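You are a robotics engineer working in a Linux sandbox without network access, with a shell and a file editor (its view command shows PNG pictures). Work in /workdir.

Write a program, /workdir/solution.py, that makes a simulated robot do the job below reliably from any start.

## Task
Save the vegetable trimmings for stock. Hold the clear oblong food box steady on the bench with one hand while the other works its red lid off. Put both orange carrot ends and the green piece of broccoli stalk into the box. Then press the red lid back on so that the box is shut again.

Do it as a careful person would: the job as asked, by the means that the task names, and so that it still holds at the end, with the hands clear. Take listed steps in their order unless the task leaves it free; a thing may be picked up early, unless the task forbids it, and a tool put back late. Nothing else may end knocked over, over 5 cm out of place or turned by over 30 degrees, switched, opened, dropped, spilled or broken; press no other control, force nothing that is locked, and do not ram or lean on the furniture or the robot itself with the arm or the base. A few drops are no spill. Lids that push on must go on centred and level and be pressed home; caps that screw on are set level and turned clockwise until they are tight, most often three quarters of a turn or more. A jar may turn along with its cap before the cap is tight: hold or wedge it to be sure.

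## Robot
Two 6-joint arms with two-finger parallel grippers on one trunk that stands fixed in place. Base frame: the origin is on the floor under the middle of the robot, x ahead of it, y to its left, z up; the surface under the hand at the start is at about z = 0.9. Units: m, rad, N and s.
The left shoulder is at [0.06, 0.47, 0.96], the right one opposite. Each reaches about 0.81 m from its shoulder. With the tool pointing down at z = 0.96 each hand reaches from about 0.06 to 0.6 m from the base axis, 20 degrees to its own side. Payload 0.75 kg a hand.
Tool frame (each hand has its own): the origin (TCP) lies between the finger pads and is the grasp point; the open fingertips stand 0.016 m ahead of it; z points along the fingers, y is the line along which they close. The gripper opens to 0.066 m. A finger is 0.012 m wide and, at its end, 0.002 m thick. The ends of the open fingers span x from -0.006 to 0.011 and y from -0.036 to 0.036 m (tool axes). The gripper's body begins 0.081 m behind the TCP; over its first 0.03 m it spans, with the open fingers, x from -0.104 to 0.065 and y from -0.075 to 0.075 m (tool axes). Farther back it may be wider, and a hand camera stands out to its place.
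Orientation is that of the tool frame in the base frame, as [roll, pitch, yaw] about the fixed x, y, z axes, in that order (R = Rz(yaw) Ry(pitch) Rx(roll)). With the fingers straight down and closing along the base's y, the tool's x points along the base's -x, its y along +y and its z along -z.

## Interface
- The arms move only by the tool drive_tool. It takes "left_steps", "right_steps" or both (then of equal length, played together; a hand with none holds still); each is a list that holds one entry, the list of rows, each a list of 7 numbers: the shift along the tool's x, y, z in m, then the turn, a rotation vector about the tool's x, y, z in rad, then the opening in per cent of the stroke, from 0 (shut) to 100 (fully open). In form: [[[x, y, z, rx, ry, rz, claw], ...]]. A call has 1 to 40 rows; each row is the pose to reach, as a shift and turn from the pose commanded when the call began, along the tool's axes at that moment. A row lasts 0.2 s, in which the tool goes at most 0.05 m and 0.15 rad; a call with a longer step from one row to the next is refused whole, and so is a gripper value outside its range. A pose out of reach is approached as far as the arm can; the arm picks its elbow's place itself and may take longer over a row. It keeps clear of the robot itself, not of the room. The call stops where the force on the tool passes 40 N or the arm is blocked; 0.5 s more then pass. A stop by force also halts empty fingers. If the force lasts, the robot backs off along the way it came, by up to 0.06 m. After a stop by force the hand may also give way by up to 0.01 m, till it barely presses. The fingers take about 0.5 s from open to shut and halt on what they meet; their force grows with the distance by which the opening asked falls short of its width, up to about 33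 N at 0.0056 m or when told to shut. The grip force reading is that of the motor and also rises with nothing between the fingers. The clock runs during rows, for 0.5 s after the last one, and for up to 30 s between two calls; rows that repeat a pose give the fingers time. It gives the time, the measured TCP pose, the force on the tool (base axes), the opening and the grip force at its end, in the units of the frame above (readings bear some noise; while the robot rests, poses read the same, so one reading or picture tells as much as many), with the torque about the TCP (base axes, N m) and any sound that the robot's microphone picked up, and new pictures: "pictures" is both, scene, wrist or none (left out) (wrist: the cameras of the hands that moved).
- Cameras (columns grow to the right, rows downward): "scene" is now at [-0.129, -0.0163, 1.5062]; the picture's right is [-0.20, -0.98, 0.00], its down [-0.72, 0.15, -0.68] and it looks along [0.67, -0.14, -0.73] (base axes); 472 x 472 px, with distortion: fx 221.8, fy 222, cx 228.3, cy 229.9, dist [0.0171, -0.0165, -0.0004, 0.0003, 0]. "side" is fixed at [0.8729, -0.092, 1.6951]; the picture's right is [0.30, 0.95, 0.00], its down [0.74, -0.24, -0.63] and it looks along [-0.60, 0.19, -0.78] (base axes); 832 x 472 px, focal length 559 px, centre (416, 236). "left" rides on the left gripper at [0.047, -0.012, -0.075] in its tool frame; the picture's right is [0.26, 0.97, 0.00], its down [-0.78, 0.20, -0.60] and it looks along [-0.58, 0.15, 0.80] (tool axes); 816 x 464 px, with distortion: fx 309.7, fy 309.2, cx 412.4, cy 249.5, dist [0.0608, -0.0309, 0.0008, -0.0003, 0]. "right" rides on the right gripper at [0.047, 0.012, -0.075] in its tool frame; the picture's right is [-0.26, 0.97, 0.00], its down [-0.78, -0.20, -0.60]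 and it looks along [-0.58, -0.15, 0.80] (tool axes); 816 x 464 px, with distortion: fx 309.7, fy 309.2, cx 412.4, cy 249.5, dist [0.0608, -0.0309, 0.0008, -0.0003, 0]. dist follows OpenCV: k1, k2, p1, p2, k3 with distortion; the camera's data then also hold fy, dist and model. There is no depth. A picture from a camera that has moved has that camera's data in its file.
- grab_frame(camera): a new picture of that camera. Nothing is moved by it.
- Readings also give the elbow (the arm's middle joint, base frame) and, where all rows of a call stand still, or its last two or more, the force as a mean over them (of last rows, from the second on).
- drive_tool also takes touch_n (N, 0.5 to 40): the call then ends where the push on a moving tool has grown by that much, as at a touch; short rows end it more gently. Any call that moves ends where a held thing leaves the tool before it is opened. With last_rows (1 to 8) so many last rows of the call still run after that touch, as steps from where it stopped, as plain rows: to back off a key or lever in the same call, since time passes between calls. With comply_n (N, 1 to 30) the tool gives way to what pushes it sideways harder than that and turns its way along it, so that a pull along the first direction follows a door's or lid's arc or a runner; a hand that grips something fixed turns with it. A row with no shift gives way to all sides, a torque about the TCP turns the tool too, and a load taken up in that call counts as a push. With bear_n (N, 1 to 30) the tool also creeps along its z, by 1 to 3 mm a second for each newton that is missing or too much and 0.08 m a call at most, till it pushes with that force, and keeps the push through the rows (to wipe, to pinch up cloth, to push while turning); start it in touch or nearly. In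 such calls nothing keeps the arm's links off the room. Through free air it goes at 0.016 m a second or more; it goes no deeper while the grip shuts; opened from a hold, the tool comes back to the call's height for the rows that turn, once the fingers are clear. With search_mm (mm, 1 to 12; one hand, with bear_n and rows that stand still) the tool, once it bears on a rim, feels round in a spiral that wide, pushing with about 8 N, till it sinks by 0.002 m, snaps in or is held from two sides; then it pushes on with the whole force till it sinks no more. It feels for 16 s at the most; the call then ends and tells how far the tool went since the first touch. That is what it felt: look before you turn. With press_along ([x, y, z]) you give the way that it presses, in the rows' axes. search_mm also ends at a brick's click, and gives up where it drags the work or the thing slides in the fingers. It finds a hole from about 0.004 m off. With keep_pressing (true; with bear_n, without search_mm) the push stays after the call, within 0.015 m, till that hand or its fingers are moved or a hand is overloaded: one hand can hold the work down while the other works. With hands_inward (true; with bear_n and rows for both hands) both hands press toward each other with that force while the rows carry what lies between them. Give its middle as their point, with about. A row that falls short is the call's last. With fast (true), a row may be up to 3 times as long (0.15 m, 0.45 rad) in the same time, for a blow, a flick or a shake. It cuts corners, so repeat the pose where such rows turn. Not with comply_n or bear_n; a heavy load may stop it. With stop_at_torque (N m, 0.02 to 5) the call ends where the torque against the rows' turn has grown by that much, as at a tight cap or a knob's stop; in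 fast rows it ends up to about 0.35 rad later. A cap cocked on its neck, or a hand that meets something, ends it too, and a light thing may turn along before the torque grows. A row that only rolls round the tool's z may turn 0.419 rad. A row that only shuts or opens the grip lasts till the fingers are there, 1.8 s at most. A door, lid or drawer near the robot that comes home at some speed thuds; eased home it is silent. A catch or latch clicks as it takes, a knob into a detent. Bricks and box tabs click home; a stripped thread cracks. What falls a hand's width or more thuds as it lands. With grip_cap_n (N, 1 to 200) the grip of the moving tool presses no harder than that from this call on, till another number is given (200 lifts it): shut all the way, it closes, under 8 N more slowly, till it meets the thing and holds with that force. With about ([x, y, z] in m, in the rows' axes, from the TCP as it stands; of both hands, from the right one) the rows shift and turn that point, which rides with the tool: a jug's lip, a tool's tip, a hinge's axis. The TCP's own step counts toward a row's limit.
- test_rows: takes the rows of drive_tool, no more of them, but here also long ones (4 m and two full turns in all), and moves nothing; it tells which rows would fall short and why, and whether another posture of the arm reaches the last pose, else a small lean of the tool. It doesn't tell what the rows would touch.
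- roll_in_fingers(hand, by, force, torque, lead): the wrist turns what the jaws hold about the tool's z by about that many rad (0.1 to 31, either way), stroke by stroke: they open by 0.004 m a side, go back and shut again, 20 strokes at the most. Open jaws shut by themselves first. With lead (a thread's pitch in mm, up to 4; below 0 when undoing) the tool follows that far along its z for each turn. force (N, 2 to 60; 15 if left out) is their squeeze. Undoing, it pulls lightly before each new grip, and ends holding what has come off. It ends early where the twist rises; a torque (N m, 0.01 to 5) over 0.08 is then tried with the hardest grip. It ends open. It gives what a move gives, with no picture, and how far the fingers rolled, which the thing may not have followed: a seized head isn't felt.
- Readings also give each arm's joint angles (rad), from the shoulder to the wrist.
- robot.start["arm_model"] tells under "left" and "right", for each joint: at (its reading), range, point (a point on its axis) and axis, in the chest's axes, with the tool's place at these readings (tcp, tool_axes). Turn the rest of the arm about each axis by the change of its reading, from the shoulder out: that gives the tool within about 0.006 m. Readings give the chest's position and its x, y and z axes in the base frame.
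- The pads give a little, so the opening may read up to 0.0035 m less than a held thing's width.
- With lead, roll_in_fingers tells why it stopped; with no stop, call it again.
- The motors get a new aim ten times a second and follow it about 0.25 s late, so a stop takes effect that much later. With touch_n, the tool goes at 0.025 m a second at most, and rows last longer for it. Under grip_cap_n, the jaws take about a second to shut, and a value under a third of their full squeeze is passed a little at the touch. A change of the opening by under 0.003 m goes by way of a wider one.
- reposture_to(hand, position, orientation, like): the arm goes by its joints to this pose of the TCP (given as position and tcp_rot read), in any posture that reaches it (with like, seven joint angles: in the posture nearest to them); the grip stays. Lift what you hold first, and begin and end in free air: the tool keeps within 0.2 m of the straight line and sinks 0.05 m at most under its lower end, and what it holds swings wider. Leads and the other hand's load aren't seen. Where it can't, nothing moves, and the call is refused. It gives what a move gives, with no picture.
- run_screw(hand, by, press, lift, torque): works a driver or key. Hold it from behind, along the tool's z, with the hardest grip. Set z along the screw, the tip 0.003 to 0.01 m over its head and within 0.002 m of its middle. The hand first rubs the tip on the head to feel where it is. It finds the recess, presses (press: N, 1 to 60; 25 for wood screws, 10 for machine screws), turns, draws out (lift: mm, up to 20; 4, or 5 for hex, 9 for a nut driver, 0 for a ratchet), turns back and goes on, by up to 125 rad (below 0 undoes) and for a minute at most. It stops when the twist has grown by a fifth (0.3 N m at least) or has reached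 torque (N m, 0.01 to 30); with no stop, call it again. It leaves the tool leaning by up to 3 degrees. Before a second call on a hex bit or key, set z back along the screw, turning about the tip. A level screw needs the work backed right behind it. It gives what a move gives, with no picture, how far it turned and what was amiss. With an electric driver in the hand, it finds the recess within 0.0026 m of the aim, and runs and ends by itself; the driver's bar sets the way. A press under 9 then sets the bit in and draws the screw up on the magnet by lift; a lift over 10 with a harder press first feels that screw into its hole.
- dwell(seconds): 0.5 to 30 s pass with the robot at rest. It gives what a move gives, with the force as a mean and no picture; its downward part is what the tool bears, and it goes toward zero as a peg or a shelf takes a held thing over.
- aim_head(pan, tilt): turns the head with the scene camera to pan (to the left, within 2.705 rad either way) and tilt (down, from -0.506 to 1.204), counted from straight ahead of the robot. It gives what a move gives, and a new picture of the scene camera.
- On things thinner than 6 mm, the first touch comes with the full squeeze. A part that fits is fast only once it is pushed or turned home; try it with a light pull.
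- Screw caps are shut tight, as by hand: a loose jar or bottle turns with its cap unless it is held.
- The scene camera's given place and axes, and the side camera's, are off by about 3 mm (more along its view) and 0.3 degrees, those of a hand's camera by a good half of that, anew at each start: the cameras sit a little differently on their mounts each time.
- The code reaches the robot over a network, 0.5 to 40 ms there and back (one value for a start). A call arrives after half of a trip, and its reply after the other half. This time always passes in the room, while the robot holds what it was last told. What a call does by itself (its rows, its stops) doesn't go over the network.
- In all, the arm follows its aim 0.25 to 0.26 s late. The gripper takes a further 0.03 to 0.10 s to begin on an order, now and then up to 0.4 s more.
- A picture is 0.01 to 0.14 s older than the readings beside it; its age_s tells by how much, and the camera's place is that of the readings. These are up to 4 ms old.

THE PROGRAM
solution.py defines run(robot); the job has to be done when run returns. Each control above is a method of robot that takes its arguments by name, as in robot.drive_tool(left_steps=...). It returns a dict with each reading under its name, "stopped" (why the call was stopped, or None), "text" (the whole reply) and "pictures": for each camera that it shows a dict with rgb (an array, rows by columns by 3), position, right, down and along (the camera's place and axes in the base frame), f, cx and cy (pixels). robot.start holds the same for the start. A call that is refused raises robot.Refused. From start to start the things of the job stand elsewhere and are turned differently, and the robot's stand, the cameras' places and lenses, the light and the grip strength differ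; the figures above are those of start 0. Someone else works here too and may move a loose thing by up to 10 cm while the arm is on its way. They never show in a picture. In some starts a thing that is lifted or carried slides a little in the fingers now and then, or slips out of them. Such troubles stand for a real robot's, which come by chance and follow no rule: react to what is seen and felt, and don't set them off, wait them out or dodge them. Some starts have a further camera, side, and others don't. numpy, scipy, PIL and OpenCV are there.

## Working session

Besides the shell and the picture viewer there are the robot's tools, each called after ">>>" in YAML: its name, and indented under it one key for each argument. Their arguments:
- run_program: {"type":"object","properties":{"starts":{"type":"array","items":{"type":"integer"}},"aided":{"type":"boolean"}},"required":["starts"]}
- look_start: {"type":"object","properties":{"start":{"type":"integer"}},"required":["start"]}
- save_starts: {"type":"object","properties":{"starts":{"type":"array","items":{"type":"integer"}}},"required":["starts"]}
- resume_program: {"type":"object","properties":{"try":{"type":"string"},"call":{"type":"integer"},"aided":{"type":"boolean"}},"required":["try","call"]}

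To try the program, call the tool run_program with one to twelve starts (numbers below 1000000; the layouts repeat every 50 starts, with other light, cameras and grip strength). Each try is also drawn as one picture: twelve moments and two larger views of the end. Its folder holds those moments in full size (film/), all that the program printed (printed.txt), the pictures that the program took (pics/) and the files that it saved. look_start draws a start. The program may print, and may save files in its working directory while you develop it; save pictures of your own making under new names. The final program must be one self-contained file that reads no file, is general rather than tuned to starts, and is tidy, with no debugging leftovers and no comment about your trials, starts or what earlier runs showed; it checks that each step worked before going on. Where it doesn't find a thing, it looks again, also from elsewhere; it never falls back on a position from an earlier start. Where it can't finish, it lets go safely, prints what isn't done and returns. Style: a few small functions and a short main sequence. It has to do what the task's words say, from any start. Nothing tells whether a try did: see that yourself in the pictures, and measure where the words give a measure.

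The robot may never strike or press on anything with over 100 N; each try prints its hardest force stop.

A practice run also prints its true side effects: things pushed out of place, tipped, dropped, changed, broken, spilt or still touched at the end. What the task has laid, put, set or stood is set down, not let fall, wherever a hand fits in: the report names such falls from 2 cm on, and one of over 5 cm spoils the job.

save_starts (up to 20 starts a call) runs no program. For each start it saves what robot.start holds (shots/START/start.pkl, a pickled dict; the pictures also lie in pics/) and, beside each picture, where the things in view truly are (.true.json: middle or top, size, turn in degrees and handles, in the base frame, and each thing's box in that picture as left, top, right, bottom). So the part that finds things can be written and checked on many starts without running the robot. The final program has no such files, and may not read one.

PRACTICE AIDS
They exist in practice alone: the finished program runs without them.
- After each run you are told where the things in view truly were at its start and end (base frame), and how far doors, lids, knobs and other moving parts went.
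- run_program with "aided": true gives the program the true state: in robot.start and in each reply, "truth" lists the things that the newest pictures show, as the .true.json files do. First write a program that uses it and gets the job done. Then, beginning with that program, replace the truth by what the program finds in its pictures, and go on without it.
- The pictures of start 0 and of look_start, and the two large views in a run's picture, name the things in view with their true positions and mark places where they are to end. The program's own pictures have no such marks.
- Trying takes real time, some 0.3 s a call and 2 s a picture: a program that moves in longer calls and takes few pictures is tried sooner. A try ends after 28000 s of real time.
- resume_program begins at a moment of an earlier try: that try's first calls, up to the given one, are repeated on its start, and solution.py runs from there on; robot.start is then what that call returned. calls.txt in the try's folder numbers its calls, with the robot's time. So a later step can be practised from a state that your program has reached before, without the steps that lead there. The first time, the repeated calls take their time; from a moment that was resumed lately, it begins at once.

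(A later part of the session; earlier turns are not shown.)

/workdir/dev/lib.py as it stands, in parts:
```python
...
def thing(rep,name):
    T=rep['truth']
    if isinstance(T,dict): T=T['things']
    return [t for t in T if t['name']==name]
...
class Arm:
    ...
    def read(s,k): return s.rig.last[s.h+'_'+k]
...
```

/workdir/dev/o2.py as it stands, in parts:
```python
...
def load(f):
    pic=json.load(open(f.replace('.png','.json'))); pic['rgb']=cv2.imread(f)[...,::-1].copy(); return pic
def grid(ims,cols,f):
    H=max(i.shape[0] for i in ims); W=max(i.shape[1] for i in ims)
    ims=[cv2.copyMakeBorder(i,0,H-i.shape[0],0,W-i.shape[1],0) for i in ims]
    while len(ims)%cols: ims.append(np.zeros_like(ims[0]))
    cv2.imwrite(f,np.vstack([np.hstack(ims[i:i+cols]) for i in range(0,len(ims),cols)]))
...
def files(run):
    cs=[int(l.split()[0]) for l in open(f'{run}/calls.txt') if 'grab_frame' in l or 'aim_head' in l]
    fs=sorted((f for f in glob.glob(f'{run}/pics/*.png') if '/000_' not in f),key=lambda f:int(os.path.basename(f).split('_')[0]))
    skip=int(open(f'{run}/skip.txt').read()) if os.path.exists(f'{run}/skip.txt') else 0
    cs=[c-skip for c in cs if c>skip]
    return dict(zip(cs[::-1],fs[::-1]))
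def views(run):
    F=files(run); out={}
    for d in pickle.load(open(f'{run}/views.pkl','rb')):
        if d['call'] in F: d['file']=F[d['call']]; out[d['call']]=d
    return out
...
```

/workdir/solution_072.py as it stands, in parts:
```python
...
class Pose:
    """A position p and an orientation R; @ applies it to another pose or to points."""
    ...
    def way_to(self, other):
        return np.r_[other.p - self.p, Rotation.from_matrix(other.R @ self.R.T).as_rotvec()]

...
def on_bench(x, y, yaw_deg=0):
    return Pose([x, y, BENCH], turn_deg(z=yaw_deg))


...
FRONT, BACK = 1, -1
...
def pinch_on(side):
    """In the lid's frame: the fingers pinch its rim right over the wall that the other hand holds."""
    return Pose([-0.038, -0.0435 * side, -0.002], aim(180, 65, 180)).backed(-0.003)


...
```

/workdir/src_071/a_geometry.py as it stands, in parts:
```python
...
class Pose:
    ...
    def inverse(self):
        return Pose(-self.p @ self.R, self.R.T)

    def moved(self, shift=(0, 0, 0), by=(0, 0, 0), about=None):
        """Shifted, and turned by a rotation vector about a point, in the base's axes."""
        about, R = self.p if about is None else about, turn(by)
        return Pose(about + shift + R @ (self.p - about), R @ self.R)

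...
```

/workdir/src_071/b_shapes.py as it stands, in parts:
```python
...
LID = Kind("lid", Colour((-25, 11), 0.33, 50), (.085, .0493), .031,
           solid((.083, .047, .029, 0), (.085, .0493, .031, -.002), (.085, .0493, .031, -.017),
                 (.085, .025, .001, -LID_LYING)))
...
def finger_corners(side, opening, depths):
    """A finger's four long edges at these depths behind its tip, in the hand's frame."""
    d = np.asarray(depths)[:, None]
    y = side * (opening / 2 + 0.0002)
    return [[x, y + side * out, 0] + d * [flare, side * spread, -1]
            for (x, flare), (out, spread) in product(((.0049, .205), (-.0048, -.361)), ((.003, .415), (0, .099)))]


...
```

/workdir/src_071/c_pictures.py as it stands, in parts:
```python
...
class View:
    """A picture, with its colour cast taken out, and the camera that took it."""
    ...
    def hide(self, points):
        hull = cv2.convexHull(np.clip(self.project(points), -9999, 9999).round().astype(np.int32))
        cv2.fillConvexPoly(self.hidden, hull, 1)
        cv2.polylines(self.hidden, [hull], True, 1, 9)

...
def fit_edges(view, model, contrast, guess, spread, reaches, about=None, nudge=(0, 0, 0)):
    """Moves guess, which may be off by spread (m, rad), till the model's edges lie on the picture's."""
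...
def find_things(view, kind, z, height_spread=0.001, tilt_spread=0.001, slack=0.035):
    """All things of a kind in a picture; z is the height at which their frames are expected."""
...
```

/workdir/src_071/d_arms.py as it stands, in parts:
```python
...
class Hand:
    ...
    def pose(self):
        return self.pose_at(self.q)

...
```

```bash
cd /workdir; cat src/c_*.py
```

```text
# ---------------------------------------------------------------------------------- pictures

class View:
    """A picture, with its colour cast taken out, and the camera that took it."""

    def __init__(self, picture):
        rgb = picture["rgb"].astype(np.float32)
        low, high = rgb.min(-1), rgb.max(-1)
        grey = np.median(rgb[(low > 0.7 * high) & (low > 40) & (high < 235)], axis=0)
        self.rgb = rgb * (grey.mean() / grey).astype(np.float32)
        axes = np.column_stack([picture["right"], picture["down"], picture["along"]])
        self.pose = Pose(picture["position"], Rotation.from_matrix(axes).as_matrix())
        self.focal = np.array([picture["f"], picture.get("fy", picture["f"])])
        self.centre = np.array([picture["cx"], picture["cy"]])
        self.distortion = np.array(picture.get("dist", np.zeros(5)), float)
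        self.hidden = np.zeros(rgb.shape[:2], np.uint8)
        hue, self.saturation, self.value = cv2.split(cv2.cvtColor(self.rgb, cv2.COLOR_RGB2HSV))
        self.hue = (hue + 60) % 360 - 60

    def project(self, points):
        local = self.pose.inverse() @ points
        x, y = np.moveaxis(local[..., :2] / np.maximum(local[..., 2:], 1e-3), -1, 0)
        k1, k2, p1, p2, k3 = self.distortion
        r2 = np.minimum(x * x + y * y, 3.0)
        k = 1 + r2 * (k1 + r2 * (k2 + r2 * k3))
        bent = [x * k + 2 * p1 * x * y + p2 * (r2 + 2 * x * x), y * k + 2 * p2 * x * y + p1 * (r2 + 2 * y * y)]
        return np.stack(bent, -1) * self.focal + self.centre

    def on_plane(self, pixel, z):
        """The point at height z that a pixel shows; None if it looks too flat for that."""
        lens = np.vstack([np.column_stack([np.diag(self.focal), self.centre]), UP])
        ray = self.pose.R @ [*cv2.undistortPoints(np.array([[pixel]], float), lens, self.distortion).ravel(), 1]
        return self.pose.p + ray * (z - self.pose.p[2]) / ray[2] if ray[2] < -0.2 else None

    def hide(self, points):
        hull = cv2.convexHull(np.clip(self.project(points), -9999, 9999).round().astype(np.int32))
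        cv2.fillConvexPoly(self.hidden, hull, 1)
        cv2.polylines(self.hidden, [hull], True, 1, 9)

    def without(self, mask, margin):
        """The same view with a mask, and so many pixels round it, hidden."""
        view = copy(self)
        view.hidden = self.hidden | cv2.dilate(mask.astype(np.uint8), np.ones((2 * margin + 1,) * 2, np.uint8))
        return view

    def shows(self, pixels, unless=None):
        blocked = self.hidden if unless is None else self.hidden | unless
        u, v = np.moveaxis(np.clip(np.round(pixels), -1, 9999).astype(int), -1, 0)
        height, width = blocked.shape
        return (u > 3) & (u < width - 4) & (v > 3) & (v < height - 4) & (blocked[v % height, u % width] == 0)

    def sample(self, pixels):
        return cv2.remap(self.rgb, pixels.astype(np.float32), None, cv2.INTER_LINEAR, borderMode=cv2.BORDER_REPLICATE)

    def patches(self, colour):
        """The outlines of the patches of a colour."""
        (low, high), saturation, chroma = colour
        mask = (self.hue > low) & (self.hue < high) & (self.saturation > saturation) & (self.value > 25)
        mask = cv2.morphologyEx(mask.astype(np.uint8), cv2.MORPH_OPEN, np.ones((2, 2), np.uint8))
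        labels = cv2.connectedComponents(mask)[1]
        vivid = np.isin(labels, labels[(mask > 0) & (self.saturation * self.value > chroma)])
        outlines = cv2.findContours(vivid.astype(np.uint8), cv2.RETR_EXTERNAL, cv2.CHAIN_APPROX_NONE)[0]
        return [outline[:, 0] - 0.5 for outline in outlines if len(outline) > 8]


def plan_grid(middle, span, cell):
    """Points of a level square about middle; columns run along the base's x, rows along its y."""
    x, y = np.meshgrid(*[np.arange(-span, span + cell / 2, cell)] * 2)
    return middle + np.stack([x, y, 0 * x], -1)


def redness(rgb):
    """High for red, low for grey and also for brown or orange."""
    r, g, b = np.moveaxis(rgb, -1, 0)
    return (r - g - np.abs(g - b)) / (r + g + b + 25)


def leaves_red(inner, outer):
    a, b = redness(inner), redness(outer)
    return (a - b) * (a > 0.1) * (b < 0.6 * a) / 0.06


def leaves_dark(inner, outer):
    a, b = np.sqrt(inner.max(-1)), np.sqrt(outer.max(-1))
    return (b - a) * (a < 9.5) / 1.5


def changes_shade(inner, outer):
    return np.minimum(np.abs((inner - outer).mean(-1)) / 3, 6)


def find_steps(view, pixels, normals, reach, contrast):
    """How far along each normal the clearest step in colour lies, and whether there is one."""
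    along, half = np.arange(-reach - 3, reach + 3.01, 0.5), 5
    middles, rows = along[half:-half], np.arange(len(pixels))
    lines = view.sample(pixels[:, None] + normals[:, None] * along[:, None])
    steps = contrast(lines[:, :-2 * half], lines[:, 2 * half:])
    best = np.argmax(steps * np.exp(-0.3 * (middles / reach) ** 2), axis=1)
    window = lines[rows[:, None], best[:, None] + np.arange(2 * half + 1)]
    window = window - window[:, -2:].mean(1, keepdims=True)
    inner = window[:, :2].mean(1, keepdims=True)
    share = np.clip((window * inner).sum(-1) / ((inner ** 2).sum(-1) + 1e-6), 0, 1)
    return middles[best] + (share.sum(1) - half - 0.5) / 2, steps[rows, best] > 1


Fit = namedtuple("Fit", "hits share pose")


def fit_edges(view, model, contrast, guess, spread, reaches, about=None, nudge=(0, 0, 0)):
    """Moves guess, which may be off by spread (m, rad), till the model's edges lie on the picture's."""
    x, prior = np.r_[nudge, 0, 0, 0.0], np.array(spread) ** -2.0

    def placed(x):
        return guess.moved(x[:3], x[3:], about)

    for reach in reaches:
        pose = placed(x)
        points, tangents, outward = model(pose.inverse() @ view.pose.p)
        pixels = view.project(pose @ points)
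        along, out = (view.project(pose @ (points + 1e-4 * way)) - pixels for way in (tangents, outward))
        normals = along[:, ::-1] * [1, -1] / (np.linalg.norm(along, axis=1, keepdims=True) + 1e-12)
        normals *= np.sign((normals * out).sum(1, keepdims=True))
        offsets, found = find_steps(view, pixels, normals, reach, contrast)
        targets = pixels + normals * offsets[:, None]
        found &= view.shows(targets)
        if found.sum() < 10:
            return Fit(0, 0, guess)

        def misses(x):
            return ((view.project(placed(x) @ points) - targets) * normals).sum(1)[found]

        for scale in np.maximum(reach / np.array([4, 6, 8, 10]), 0.6):
            miss = misses(x)
            slopes = np.column_stack([(misses(x + step) - miss) / 1e-5 for step in np.eye(6) * 1e-5])
            weighted = slopes.T * 0.25 / (1 + (miss / scale) ** 2)
            x = x - np.linalg.solve(weighted @ slopes + np.diag(prior), weighted @ miss + prior * x)
    hits = (np.abs(miss) < 1.2).sum()
    return Fit(hits, hits / max(view.shows(pixels).sum(), hits, 1), placed(x))


def fit_outline(view, kind, outline, guess, spread, slack):
    """Fits a shape to the free sides of a patch of colour; None unless they match."""
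    ways = oblong(1, 1, 1, count=24)[1][:, :2]
    extent = outline @ ways.T
    covers = (view.value < 55) | (view.saturation > 0.4)
    free = view.shows(outline[extent.argmax(0)] + 3 * ways, unless=covers)
    if free.sum() < 10:
        return None

    def misses(x):
        pixels = view.project(guess.moved(x[:3] * spread[:3], x[3:] * spread[3:]) @ kind.points)
        return np.r_[((pixels @ ways.T).max(0) - extent.max(0) - 0.4)[free], x]

    result = least_squares(misses, np.zeros(6), loss="soft_l1", max_nfev=30)
    miss, size = np.sqrt(np.mean(result.fun[:-6] ** 2)), np.ptp(extent, axis=0).mean()
    pose = guess.moved(result.x[:3] * spread[:3], result.x[3:] * spread[3:])
    return Fit(-result.cost, free.mean(), pose) if miss < 0.6 + slack * size else None


def hull_area(pixels):
    return cv2.contourArea(cv2.convexHull(pixels.astype(np.float32)))


def halves(outline):
    centred = outline - outline.mean(0)
    side = centred @ np.linalg.svd(centred, full_matrices=False)[2][0] > 0
    return outline[side], outline[~side]


def find_things(view, kind, z, height_spread=0.001, tilt_spread=0.001, slack=0.035):
    """All things of a kind in a picture; z is the height at which their frames are expected."""
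    spread = np.array([0.2, 0.2, height_spread, tilt_spread, tilt_spread, 3])
    yaws, leans = (-90,) if kind is CARROT else (-90, -30, -150), (0, -35, 35) if tilt_spread > 0.2 else (0,)
    outlines, things = view.patches(kind.colour), []
    while outlines:
        outline = outlines.pop()
        middle = view.on_plane(outline.mean(0), z)
        if middle is None:
            continue
        guesses = [Pose(middle, turn_deg(x=lean, z=yaw)) for lean, yaw in product(leans, yaws)]
        size = hull_area(outline) / hull_area(view.project(guesses[0] @ kind.points))
        if kind is CARROT and 1.6 < size < 2.8:     # two that touch
            outlines += halves(outline)
        elif 0.2 < size < 2:
            fits = [fit for fit in (fit_outline(view, kind, outline, guess, spread, slack) for guess in guesses) if fit]
            if fits:
                pose = max(fits, key=lambda fit: fit.hits).pose
                swing = -pose.yaw_deg if kind is CARROT else 180 * (pose.yaw_deg > 0)
                things.append(Thing(kind, pose @ Pose(R=turn_deg(z=swing))))
    return things


def nearest(things, pose, within):
    thing = min(things, key=lambda thing: thing.pose.distance(pose), default=None)
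    return thing if thing and thing.pose.distance(pose) < within else None


def fit_lid(view, guess, about, tilt_spread):
    """The lid's exact pose, if it is in the picture; about is the point where guess is best."""
    spread, reaches = [0.005] * 3 + [tilt_spread] * 2 + [0.05], (16, 10, 6, 4, 3, 3)
    starts = [(guess, nudge * 0.005) for nudge in np.vstack([np.zeros(3), np.eye(3), -np.eye(3)])]
    starts += [(thing.pose, np.zeros(3)) for thing in find_things(view, LID, guess.p[2], 0.02, tilt_spread)]
    fit = max((fit_edges(view, lid_edges, leaves_red, start, spread, reaches, about, nudge)
               for start, nudge in starts), key=lambda fit: fit.hits)
    return fit.pose if fit.hits > 30 and fit.share > 0.55 else None


def search_rim(view, near):
    """The place within a hand's length of near where edges run most like the box's rim."""
    cell, grid = 0.0015, plan_grid(near.p + RIM * UP, 0.21, 0.0015)
    pixels = view.project(grid)
    shade = cv2.GaussianBlur(view.sample(pixels).mean(-1), (0, 0), 0.8)
    slope = cv2.Sobel(shade, cv2.CV_32F, 1, 0) + 1j * cv2.Sobel(shade, cv2.CV_32F, 0, 1)
    usable = cv2.erode(view.shows(pixels).astype(np.uint8), np.ones((3, 3), np.uint8))
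    grain = usable * slope ** 2 / (np.abs(slope) ** 2 + 15 ** 2)     # an edge's direction, without its sign
    points, normals = (np.vstack(part) for part in zip(*[oblong(*ring) for ring in BOX_RINGS[:2]]))
    best = (-np.inf, near)
    for yaw in range(-180, 0, 3):
        R, stencil = turn_deg(z=yaw), np.zeros((121, 121), complex)
        u, v = (60 + points @ R.T / cell)[:, :2].round().astype(int).T
        stencil[v, u] = (normals @ R.T @ [1, 1j, 0]) ** 2
        score = sum(cv2.filter2D(part(grain).astype(np.float32), -1, part(stencil), borderType=cv2.BORDER_CONSTANT)
                    for part in (np.real, np.imag))
        _, top, _, (u, v) = cv2.minMaxLoc(cv2.GaussianBlur(score, (0, 0), 0.8))
        if top > best[0]:
            best = top, on_bench(*grid[v, u, :2], yaw)
    return best[1]


def fit_box(view, near):
    """The open box's pose, from the faint edges of its flange and floor; None if they are not seen."""
    view = view.without(view.saturation > 0.27, 3)
    guess = search_rim(view, near)
    sight = (view.pose.p - guess.p) / np.linalg.norm(view.pose.p - guess.p)
    fit = max((fit_edges(view, box_edges, changes_shade, guess, [0.004] * 3 + [0.01, 0.01, 0.03], (4, 3, 2, 2),
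                         guess.p + RIM * UP, sight * nudge) for nudge in (0, 0.004, -0.004)), key=lambda fit: fit.hits)
    return fit.pose if fit.hits > 60 and fit.share > 0.45 else None


def bench_room(view, box):
    """A function that tells how far points stay from anything that is not bare bench, beside or behind the box."""
    cell, grid = 0.005, plan_grid(box.p, 0.5, 0.005)
    pixels = view.project(grid)
    plan = cv2.medianBlur(view.sample(pixels), 5)
    rough = cv2.morphologyEx(plan, cv2.MORPH_GRADIENT, np.ones((3, 3))).max(-1)
    plain = (rough < 0.16 * plan.max(-1)) & view.shows(pixels) & (grid[..., 0] > box.p[0] - 0.075)
    areas = cv2.connectedComponents(plain.astype(np.uint8), connectivity=4)[1]
    close = plain & (np.linalg.norm(grid - box.p, axis=-1) < 0.18)
    bare = areas == np.bincount(areas[close]).argmax()
    room = cv2.distanceTransform(bare.astype(np.uint8), cv2.DIST_L2, 5) * cell

    def room_at(points):
        u, v = np.clip(np.round((points - grid[0, 0])[..., :2] / cell), 0, 200).astype(int).T
        return room[v, u].T

    return room_at
```

```bash
cd /workdir; cat > solution.py <<'E'
def run(robot):
    print(robot.start["text"])
    for cam in ("scene", "right", "side"):
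        try:
            r = robot.grab_frame(camera=cam)
        except Exception as e:
            print(e)
    print(r.get("truth"))
    print(robot.dwell(seconds=0.5)["text"])
E
```

```text
(no output)
```

>>> resume_program:
  try: "runs/072_start507"
  call: 272
  aided: true

```text
start 507: the program ran to its end; ended at 427 s after 4 calls; force stops 1, the hardest at 47 N; side effects: food box/cap is still touched; picture: runs/073_start507/film.png
truly, at the start (base frame, m): food box middle [0.36, -0.174, 0.93], turned -90.0 degrees; carrot end middle [0.39, -0.024, 0.908], turned -112.0 degrees; broccoli stalk middle [0.476, 0.1, 0.909], turned -82.0 degrees; carrot end middle [0.486, 0.025, 0.908], turned 159.0 degrees; lid middle [0.36, -0.174, 0.959], turned -90.0 degrees; sponge middle [0.585, 0.266, 0.916]
truly, at the end (base frame, m): food box middle [0.376, -0.164, 0.93], turned -93.0 degrees; carrot end middle [0.362, -0.13, 0.912], turned -143.0 degrees; broccoli stalk middle [0.365, -0.164, 0.913], turned 176.0 degrees; carrot end middle [0.357, -0.202, 0.912], turned 108.0 degrees; lid middle [0.402, -0.569, 0.946], turned -48.0 degrees; coffee mug middle [0.58, -0.464, 0.947], turned 110.0 degrees; sauce plate middle [0.665, -0.709, 0.914], turned -90.0 degrees; greasy sheet tray middle [0.675, -0.789, 0.909], turned -90.0 degrees; saucepan middle [0.697, -0.41, 0.949], turned 115.0 degrees; saucepan lid middle [0.732, -0.485, 1.015], turned 115.0 degrees; worn scouring pad middle [0.6, 0.45, 0.905]; sponge middle [0.585, 0.266, 0.916]; soup bowl middle [0.685, -0.874, 0.938], turned -90.0 degrees
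truly, parts that move: dial turns from 0 (shut) to 355 (open) degrees: 0 at the start, 0 to 0 on the way, 0 at the end; top drawer slides from 0 (shut) to 420 (open) mm: 0 at the start, 0 to 0 on the way, 0 at the end; middle drawer slides from 0 (shut) to 420 (open) mm: 0 at the start, 0 to 0 on the way, 0 at the end; left cupboard door turns from 0 (shut) to 95 (open) degrees: 0 at the start, 0 to 0 on the way, 0 at the end
oot_top_z': [0.904, 0.922]}, {'name': 'carrot end', 'centre': [0.357, -0.202, 0.912], 'size': [0.032, 0.032, 0.017], 'yaw': 108.0, 'tilt': 0, 'foot_top_z': [0.904, 0.921]}, {'name': 'lid', 'centre': [0.402, -0.569, 0.946], 'size': [0.17, 0.098, 0.017], 'yaw': -48.0, 'tilt': 29, 'foot_top_z': [0.899, 0.994]}, {'name': 'coffee mug', 'centre': [0.58, -0.464, 0.947], 'size': [0.116, 0.078, 0.095], 'yaw': 110.0, 'tilt': 0, 'foot_top_z': [0.9, 0.995], 'handles': [[0.562, -0.414, 0.955]]}, {'name': 'sauce plate', 'centre': [0.665, -0.709, 0.914], 'size': [0.15, 0.148, 0.02], 'yaw': -90.0, 'tilt': 0, 'foot_top_z': [0.904, 0.924]}, {'name': 'greasy sheet tray', 'centre': [0.675, -0.789, 0.909], 'size': [0.39, 0.27, 0.018], 'yaw': -90.0, 'tilt': 0, 'foot_top_z': [0.9, 0.918]}, {'name': 'saucepan', 'centre': [0.697, -0.41, 0.949], 'size': [0.344, 0.178, 0.097], 'yaw': 115.0, 'tilt': 0, 'foot_top_z': [0.9, 0.997], 'handles': [[0.651, -0.311, 0.985]]}, {'name': 'saucepan lid', 'centre': [0.732, -0.485, 1.015], 'size': [0.18, 0.18, 0.058], 'yaw': 115.0, 'tilt': 0, 'foot_top_z': [0.986, 1.045], 'handles': [[0.732, -0.485, 1.038]]}, {'name': 'worn scouring pad', 'centre': [0.6, 0.45, 0.905], 'corners': [[0.652, 0.497, 0.904], [0.577, 0.516, 0.904], [0.548, 0.403, 0.904], [0.623, 0.384, 0.905]], 'top_z': 0.909}, {'name': 'sponge', 'centre': [0.585, 0.266, 0.916], 'corners':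 [[0.621, 0.226, 0.903], [0.608, 0.315, 0.903], [0.549, 0.306, 0.917], [0.562, 0.217, 0.929]], 'top_z': 0.932}, {'name': 'soup bowl', 'centre': [0.685, -0.874, 0.938], 'size': [0.14, 0.138, 0.068], 'yaw': -90.0, 'tilt': 0, 'foot_top_z': [0.904, 0.972]}]
time: 426.8
left_position: [0.2851, 0.4705, 1.1626]
left_tcp_rot: [-3.077, 0.037, 3.107]
left_ft_force: [-0.3, -0.1, 1.0]
left_mean force: [0.32, 0.1, 0.09]
left_moment: [0.03, -0.02, 0.01]
left_grip_width: 0.066
left_grip_force: 0.1
left_joint angles: [-0.063, -0.405, 0.0, 1.627, 0.072, 1.888, -0.075]
left_elbow: [-0.003, 0.466, 1.2591]
right_position: [0.3539, -0.5839, 0.9496]
right_tcp_rot: [2.281, -0.874, 2.869]
right_ft_force: [-3.3, 1.5, 0.6]
right_mean force: [-2.43, 2.01, 1.79]
right_moment: [-0.43, -0.09, -0.12]
right_grip_width: 0.0111
right_grip_force: 33.0
right_joint angles: [-0.688, 0.51, 0.0, 1.623, 0.574, 2.009, -0.037]
right_elbow: [0.213, -0.596, 1.193]
chest position: [-0.0001, 0.0001, 0.96]
chest axes: [[1.0, 0.0, 0.0001], [0.0, 1.0, -0.0001], [-0.0001, 0.0001, 1.0]]
head pan, tilt: [-0.305, 0.981]
stops so far: 1, the hardest at 47 N
```

```bash
cd /workdir; cat > solution.py <<'E'
def run(robot):
    print([l for l in robot.start["text"].split("\n") if l.startswith("right")])
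    for cam in ("scene", "right", "side"):
        try:
            r = robot.grab_frame(camera=cam)
            print([t for t in r.get("truth") if t["name"] == "lid"])
        except Exception as e:
            print(e)
E
cat t58.py; ls runs/073_start507 runs/073_start507/pics
```

```text
exec(open('/workdir/dev/o2.py').read())
np.set_printoptions(precision=1,suppress=True)
V=views('runs/071_start442'); d=list(V.values()); d=[x for x in d if x['hand']=='right'][-1]
mount=Pose(*d['pose']).inverse()@Pose(*d['cam'])
def held(f,width=0.0108):
    v=View(load(f)); pose=v.pose@mount.inverse()
    for side in (1,-1): v.hide(pose@np.vstack(finger_corners(side,width,(0,.03,.06,.08))))
    return v,pose
F=files('runs/072_start507'); ims=[]
for c in (246,270):
    for name,exp in (('front',pinch_on(FRONT)),('loose',LOOSE_PINCH)):
        v,pose=held(F[c]); lid=fit_lid(v,pose@exp.inverse(),pose.p,0.08)
        im=bgr(v)
        if lid:
            g=lid.inverse()@pose; print(c,name,g.p*1000,np.degrees(pinch_on(FRONT).way_to(g)[3:])); dots(im,v,lid@lid_edges(lid.inverse()@v.pose.p)[0],(255,255,0))
        else: print(c,name,None)
        ims.append(label(im,f'{c} {name}'))
grid(ims,2,'v/a.png')
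runs/073_start507:
calls.txt
film
film.png
pics
printed.txt
solution.py

runs/073_start507/pics:
312_scene.json
312_scene.png
313_right.json
313_right.png
314_side.json
314_side.png
```

>>> resume_program:
  try: "runs/072_start507"
  call: 270
  aided: true

```text
start 507: the program ran to its end; ended at 421 s after 3 calls; force stops 0; side effects: food box/cap is still touched; picture: runs/074_start507/film.png
truly, at the start (base frame, m): food box middle [0.36, -0.174, 0.93], turned -90.0 degrees; carrot end middle [0.39, -0.024, 0.908], turned -112.0 degrees; broccoli stalk middle [0.476, 0.1, 0.909], turned -82.0 degrees; carrot end middle [0.486, 0.025, 0.908], turned 159.0 degrees; lid middle [0.36, -0.174, 0.959], turned -90.0 degrees; sponge middle [0.585, 0.266, 0.916]
truly, at the end (base frame, m): food box middle [0.376, -0.164, 0.93], turned -93.0 degrees; carrot end middle [0.362, -0.13, 0.912], turned -143.0 degrees; broccoli stalk middle [0.365, -0.164, 0.913], turned 176.0 degrees; carrot end middle [0.357, -0.202, 0.912], turned 108.0 degrees; lid middle [0.378, -0.274, 0.994], turned -82.0 degrees; coffee mug middle [0.58, -0.464, 0.947], turned 110.0 degrees; worn scouring pad middle [0.6, 0.45, 0.905]; sponge middle [0.585, 0.266, 0.916]; plastic tumbler middle [0.765, -0.294, 0.946], turned -90.0 degrees; saucepan middle [0.697, -0.41, 0.949], turned 115.0 degrees
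truly, parts that move: dial turns from 0 (shut) to 355 (open) degrees: 0 at the start, 0 to 0 on the way, 0 at the end; top drawer slides from 0 (shut) to 420 (open) mm: 0 at the start, 0 to 0 on the way, 0 at the end; middle drawer slides from 0 (shut) to 420 (open) mm: 0 at the start, 0 to 0 on the way, 0 at the end; left cupboard door turns from 0 (shut) to 95 (open) degrees: 0 at the start, 0 to 0 on the way, 0 at the end
[]
[{'name': 'lid', 'centre': [0.377, -0.274, 0.993], 'size': [0.17, 0.098, 0.017], 'yaw': -82.0, 'tilt': 28, 'foot_top_z': [0.941, 1.046]}]
[{'name': 'lid', 'centre': [0.377, -0.274, 0.993], 'size': [0.17, 0.098, 0.017], 'yaw': -82.0, 'tilt': 28, 'foot_top_z': [0.941, 1.046]}]
[{'name': 'lid', 'centre': [0.378, -0.274, 0.993], 'size': [0.17, 0.098, 0.017], 'yaw': -82.0, 'tilt': 28, 'foot_top_z': [0.941, 1.046]}]
```

```bash
cd /workdir; cat runs/074_start507/printed.txt | cut -c1-900; head -c 1200 runs/073_start507/printed.txt; ls runs/074_start507/pics; cp solution_072.py solution.py; cat > t59.py <<'E'
exec(open('/workdir/dev/o2.py').read())
np.set_printoptions(precision=3,suppress=True)
import glob
R=Rotation.from_euler('xyz',[2.281,-0.874,2.869]).as_matrix()
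print('hand272',R)
for yaw in (-90,-93,-64):
    print(yaw,np.degrees((on_bench(0,0,yaw)@pinch_on(FRONT)).way_to(Pose(R=R))[3:]))
ims=[cv2.imread(f) for f in sorted(glob.glob('runs/074_start507/pics/*.png'))+sorted(glob.glob('runs/073_start507/pics/*.png'))]
ims=[cv2.resize(i,(816,464)) if i.shape[1]>500 else cv2.copyMakeBorder(i[:464],0,0,0,816-472,cv2.BORDER_CONSTANT) for i in ims]
grid(ims,3,'v/a.png')
E
python3 t59.py
```

```text
[]
[{'name': 'lid', 'centre': [0.377, -0.274, 0.993], 'size': [0.17, 0.098, 0.017], 'yaw': -82.0, 'tilt': 28, 'foot_top_z': [0.941, 1.046]}]
[{'name': 'lid', 'centre': [0.377, -0.274, 0.993], 'size': [0.17, 0.098, 0.017], 'yaw': -82.0, 'tilt': 28, 'foot_top_z': [0.941, 1.046]}]
[{'name': 'lid', 'centre': [0.378, -0.274, 0.993], 'size': [0.17, 0.098, 0.017], 'yaw': -82.0, 'tilt': 28, 'foot_top_z': [0.941, 1.046]}]
time: 425.6
left_position: [0.2851, 0.4705, 1.1626]
left_tcp_rot: [-3.077, 0.037, 3.107]
left_ft_force: [0.1, -0.2, 1.1]
left_moment: [0.0, -0.01, 0.01]
left_grip_width: 0.066
left_grip_force: 0.1
left_joint angles: [-0.063, -0.405, 0.0, 1.627, 0.072, 1.888, -0.075]
left_elbow: [-0.003, 0.466, 1.2591]
right_position: [0.3539, -0.5839, 0.9495]
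right_tcp_rot: [2.281, -0.874, 2.869]
right_ft_force: [-2.9, 2.5, 2.5]
right_moment: [-1.02, -0.42, -0.33]
right_grip_width: 0.0111
right_grip_force: 32.4
right_joint angles: [-0.688, 0.51, 0.0, 1.623, 0.574, 2.009, -0.035]
right_elbow: [0.213, -0.596, 1.193]
right joints allow a turn about the tool's z of: [2.967, -2.967]
chest position: [-0.0001, 0.0002, 0.96]
chest axes: [[1.0, 0.0001, 0.0002], [-0.0001, 1.0, -0.0002], [-0.0002, 0.0002, 1.0]]
head pan, tilt: [-0.305, 0.981]
stops so far: 1, the hardest at 47 N
stopped in row 3 (right hand): the force on the tool passed its limit at 47 N (the readings are from after the stop); the commanded pose is now the measured one
[{'name': 'food box', 'centre': [0.376, -0.164, 0.93], 'size': [0.162, 0.09, 0.061], 'yaw': -93.0, 'tilt': 0, 'foot_top_z': [0.9, 0.961]}, {'name': 'carrot end', 'centre': [0.309_right.json
309_right.png
310_scene.json
310_scene.png
311_right.json
311_right.png
312_side.json
312_side.png
hand272 [[-0.618  0.736 -0.277]
 [ 0.173  0.471  0.865]
 [ 0.767  0.487 -0.418]]
-90 [ 42.94  -17.343  40.136]
-93 [ 42.609 -18.521  42.969]
-64 [44.895 -7.105 15.543]
```

View /workdir/v/a.png

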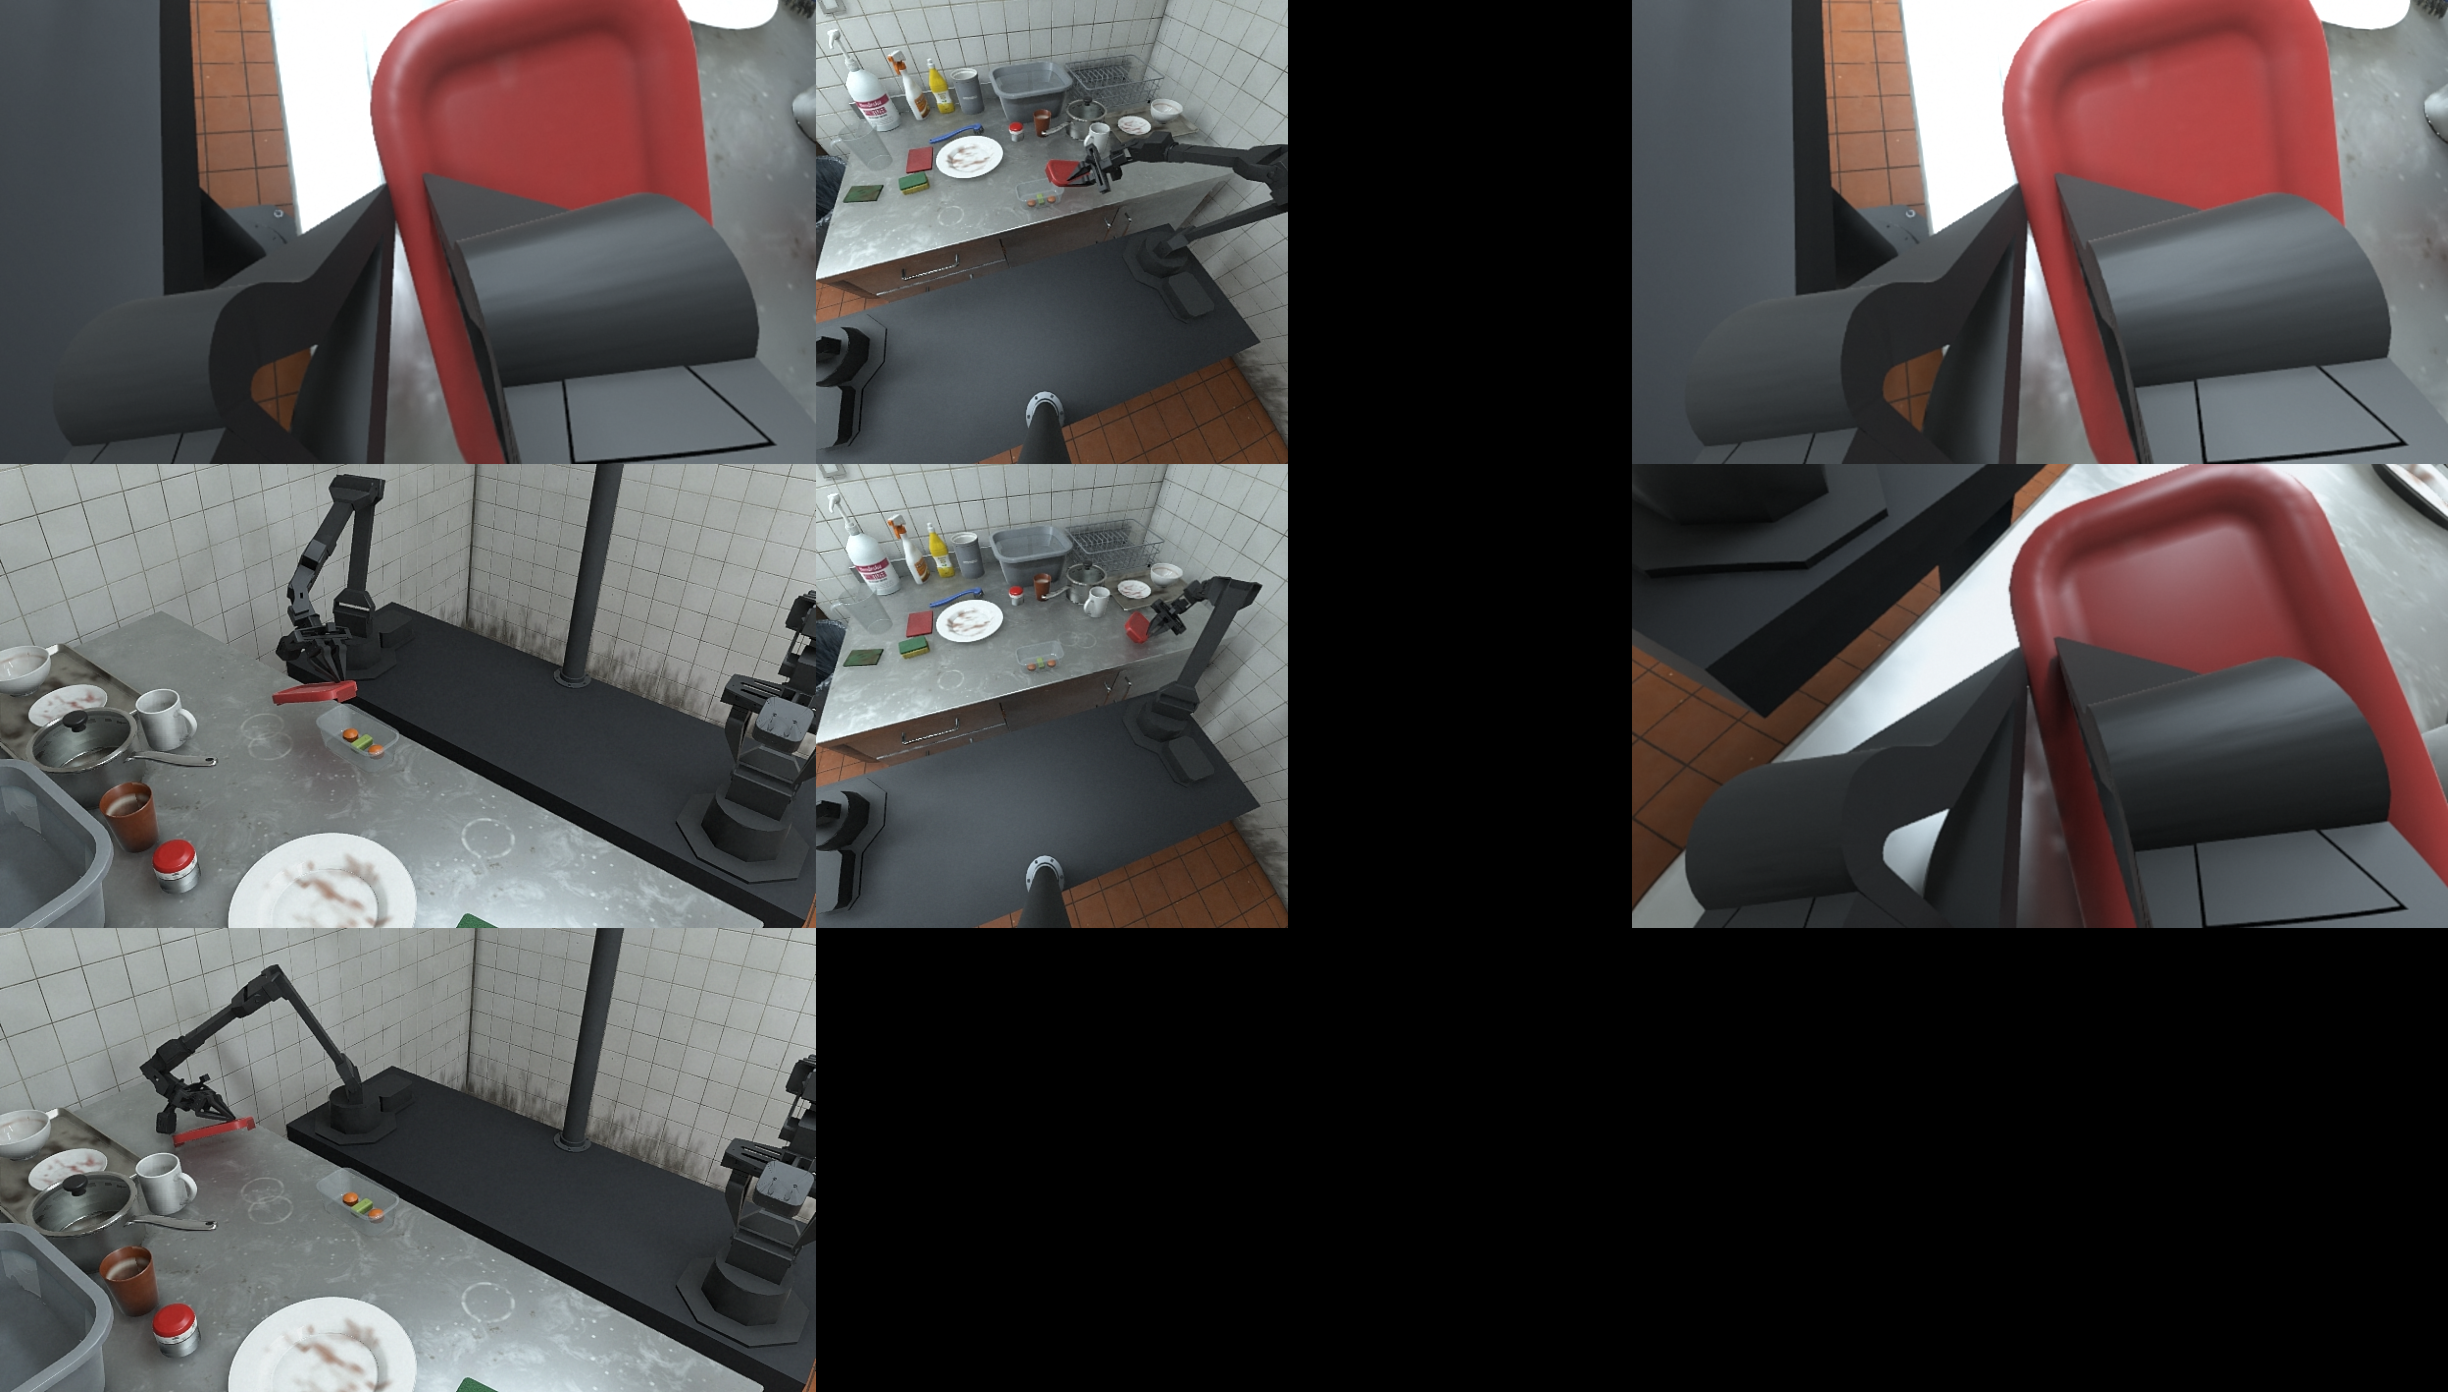

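```bash
cd /workdir; cat > t60.py <<'E'
exec(open('/workdir/dev/o2.py').read())
np.set_printoptions(precision=1,suppress=True)
V=views('runs/071_start442'); d=list(V.values()); d=[x for x in d if x['hand']=='right'][-1]
mount=Pose(*d['pose']).inverse()@Pose(*d['cam'])
F=files('runs/072_start507')
rng=np.random.default_rng(0)
for k in range(3):
    v=View(load(F[270])); pose=v.pose@mount.inverse()
    if k: pose=pose.moved(rng.normal(0,.001,3),rng.normal(0,.005,3))
    for side in (1,-1): v.hide(pose@np.vstack(finger_corners(side,0.011,(0,.03,.06,.08))))
    guess=pose@pinch_on(FRONT).inverse()
    spread, reaches = [0.005] * 3 + [0.08] * 2 + [0.05], (16, 10, 6, 4, 3, 3)
    starts = [(guess, nudge * 0.005) for nudge in np.vstack([np.zeros(3), np.eye(3), -np.eye(3)])]
    starts += [(thing.pose, np.zeros(3)) for thing in find_things(v, LID, guess.p[2], 0.02, 0.08)]
    print('guess tilt',np.degrees(np.arccos(guess.R[2,2])), len(starts))
    for s,n in starts:
        f=fit_edges(v, lid_edges, leaves_red, s, spread, reaches, pose.p, n); g=f.pose.inverse()@pose
        print(f.hits,'%.2f'%f.share,g.p*1000,np.degrees(pinch_on(FRONT).way_to(g)[3:]))
E
OMP_NUM_THREADS=1 python3 t60.py; grep -h "= grip_on_lid" runs/07[01]_*/log.txt runs/06[5-9]_*/log.txt 2>/dev/null | wc -l;  cat t56.py
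```

```text
guess tilt 33.717256107522424 8
30 0.59 [-36.1 -41.9  -4.4] [-0.   0.1 -1.4]
31 0.61 [-36.1 -41.9  -4.4] [-0.   0.1 -1.3]
30 0.59 [-36.1 -41.9  -4.4] [-0.   0.1 -1.3]
31 0.61 [-36.1 -41.9  -4.4] [-0.   0.1 -1.4]
30 0.59 [-36.1 -41.9  -4.4] [-0.   0.1 -1.3]
29 0.57 [-36.1 -41.9  -4.4] [-0.   0.1 -1.3]
51 0.96 [-34.7 -41.5  -1.6] [ 6.5  0.7 -1.4]
26 0.29 [-80.6 -24.9  12.7] [ 28.3 -11.  -77.6]
guess tilt 33.839041279433516 8
29 0.59 [-36.4 -41.6  -4.2] [-0.  -0.1 -1.2]
29 0.59 [-36.4 -41.6  -4.2] [-0.  -0.1 -1.2]
29 0.59 [-36.4 -41.6  -4.2] [-0.  -0.1 -1.2]
29 0.59 [-36.4 -41.6  -4.2] [-0.  -0.  -1.2]
29 0.59 [-36.4 -41.6  -4.2] [-0.  -0.1 -1.2]
29 0.59 [-36.4 -41.6  -4.2] [-0.  -0.1 -1.2]
50 0.96 [-34.9 -41.3  -1.5] [ 6.9  0.8 -1.2]
41 0.68 [ 73.4 -25.6 -29.4] [15.6 42.3 38.6]
guess tilt 33.5564107403238 8
30 0.61 [-36.1 -40.8  -5. ] [ 0.2  0.5 -1.3]
30 0.61 [-36.1 -40.8  -5. ] [ 0.2  0.5 -1.3]
30 0.61 [-36.1 -40.8  -5. ] [ 0.2  0.5 -1.3]
30 0.61 [-36.1 -40.8  -5. ] [ 0.2  0.5 -1.3]
30 0.61 [-36.1 -40.8  -5. ] [ 0.2  0.5 -1.3]
30 0.61 [-36.1 -40.8  -5. ] [ 0.2  0.5 -1.3]
51 1.00 [-34.8 -40.4  -2.1] [ 5.9  0.4 -1.2]
15 0.16 [-71.7 -42.7  17.4] [ 33.2   0.2 -72.6]
96
import re,sys,glob,numpy as np
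R=[]
for run in sorted(glob.glob(sys.argv[1])):
    if not glob.glob(run+'/log.txt'): continue
    L=open(run+'/log.txt').read().split('\n')
    for i,l in enumerate(L):
        if '> pinch_lid' not in l: continue
        kind='loose' if '-12.5' in l else 'shut'
        j=next((k for k in range(i+1,len(L)) if 'jaws right 0 {}' in L[k] or 'TROUBLE' in L[k]),None)
        if j is None or 'TROUBLE' in L[j]: continue
        off=np.array(re.search(r'off \[([^]]*)\]',L[j-2]).group(1).split(),float) if 'off' in L[j-2] else np.full(3,np.nan)
        w1=float(L[j-1].split()[-2]) if 'jaws' in L[j-1] else np.nan; w2,f2=map(float,L[j].split()[-2:])
        e=next((k for k in range(j+1,len(L)) if 'jaws right' in L[k] or 'TROUBLE' in L[k]),len(L)-1)
        g=[np.array(re.search(r'\[([^]]*)\]',x).group(1).split(),float)[2] for x in L[j:e] if '= grip_on_lid' in x]
        t=[re.search(r'lid \[[^]]*\] y-?\d+ t(\d+)',x) for x in L[j:e] if 'TRUE' in x]
        t=[int(m.group(1)) for m in t if m]
        bad=L[e].strip()[11:70] if 'TROUBLE' in L[e] else ''
        if kind=='loose': R.append((f2,run[5:].ljust(13),off,w1,w2,[float(x) for x in g],t[:1],bad))
for r in sorted(R,key=lambda r:r[0]): print(*r)
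```

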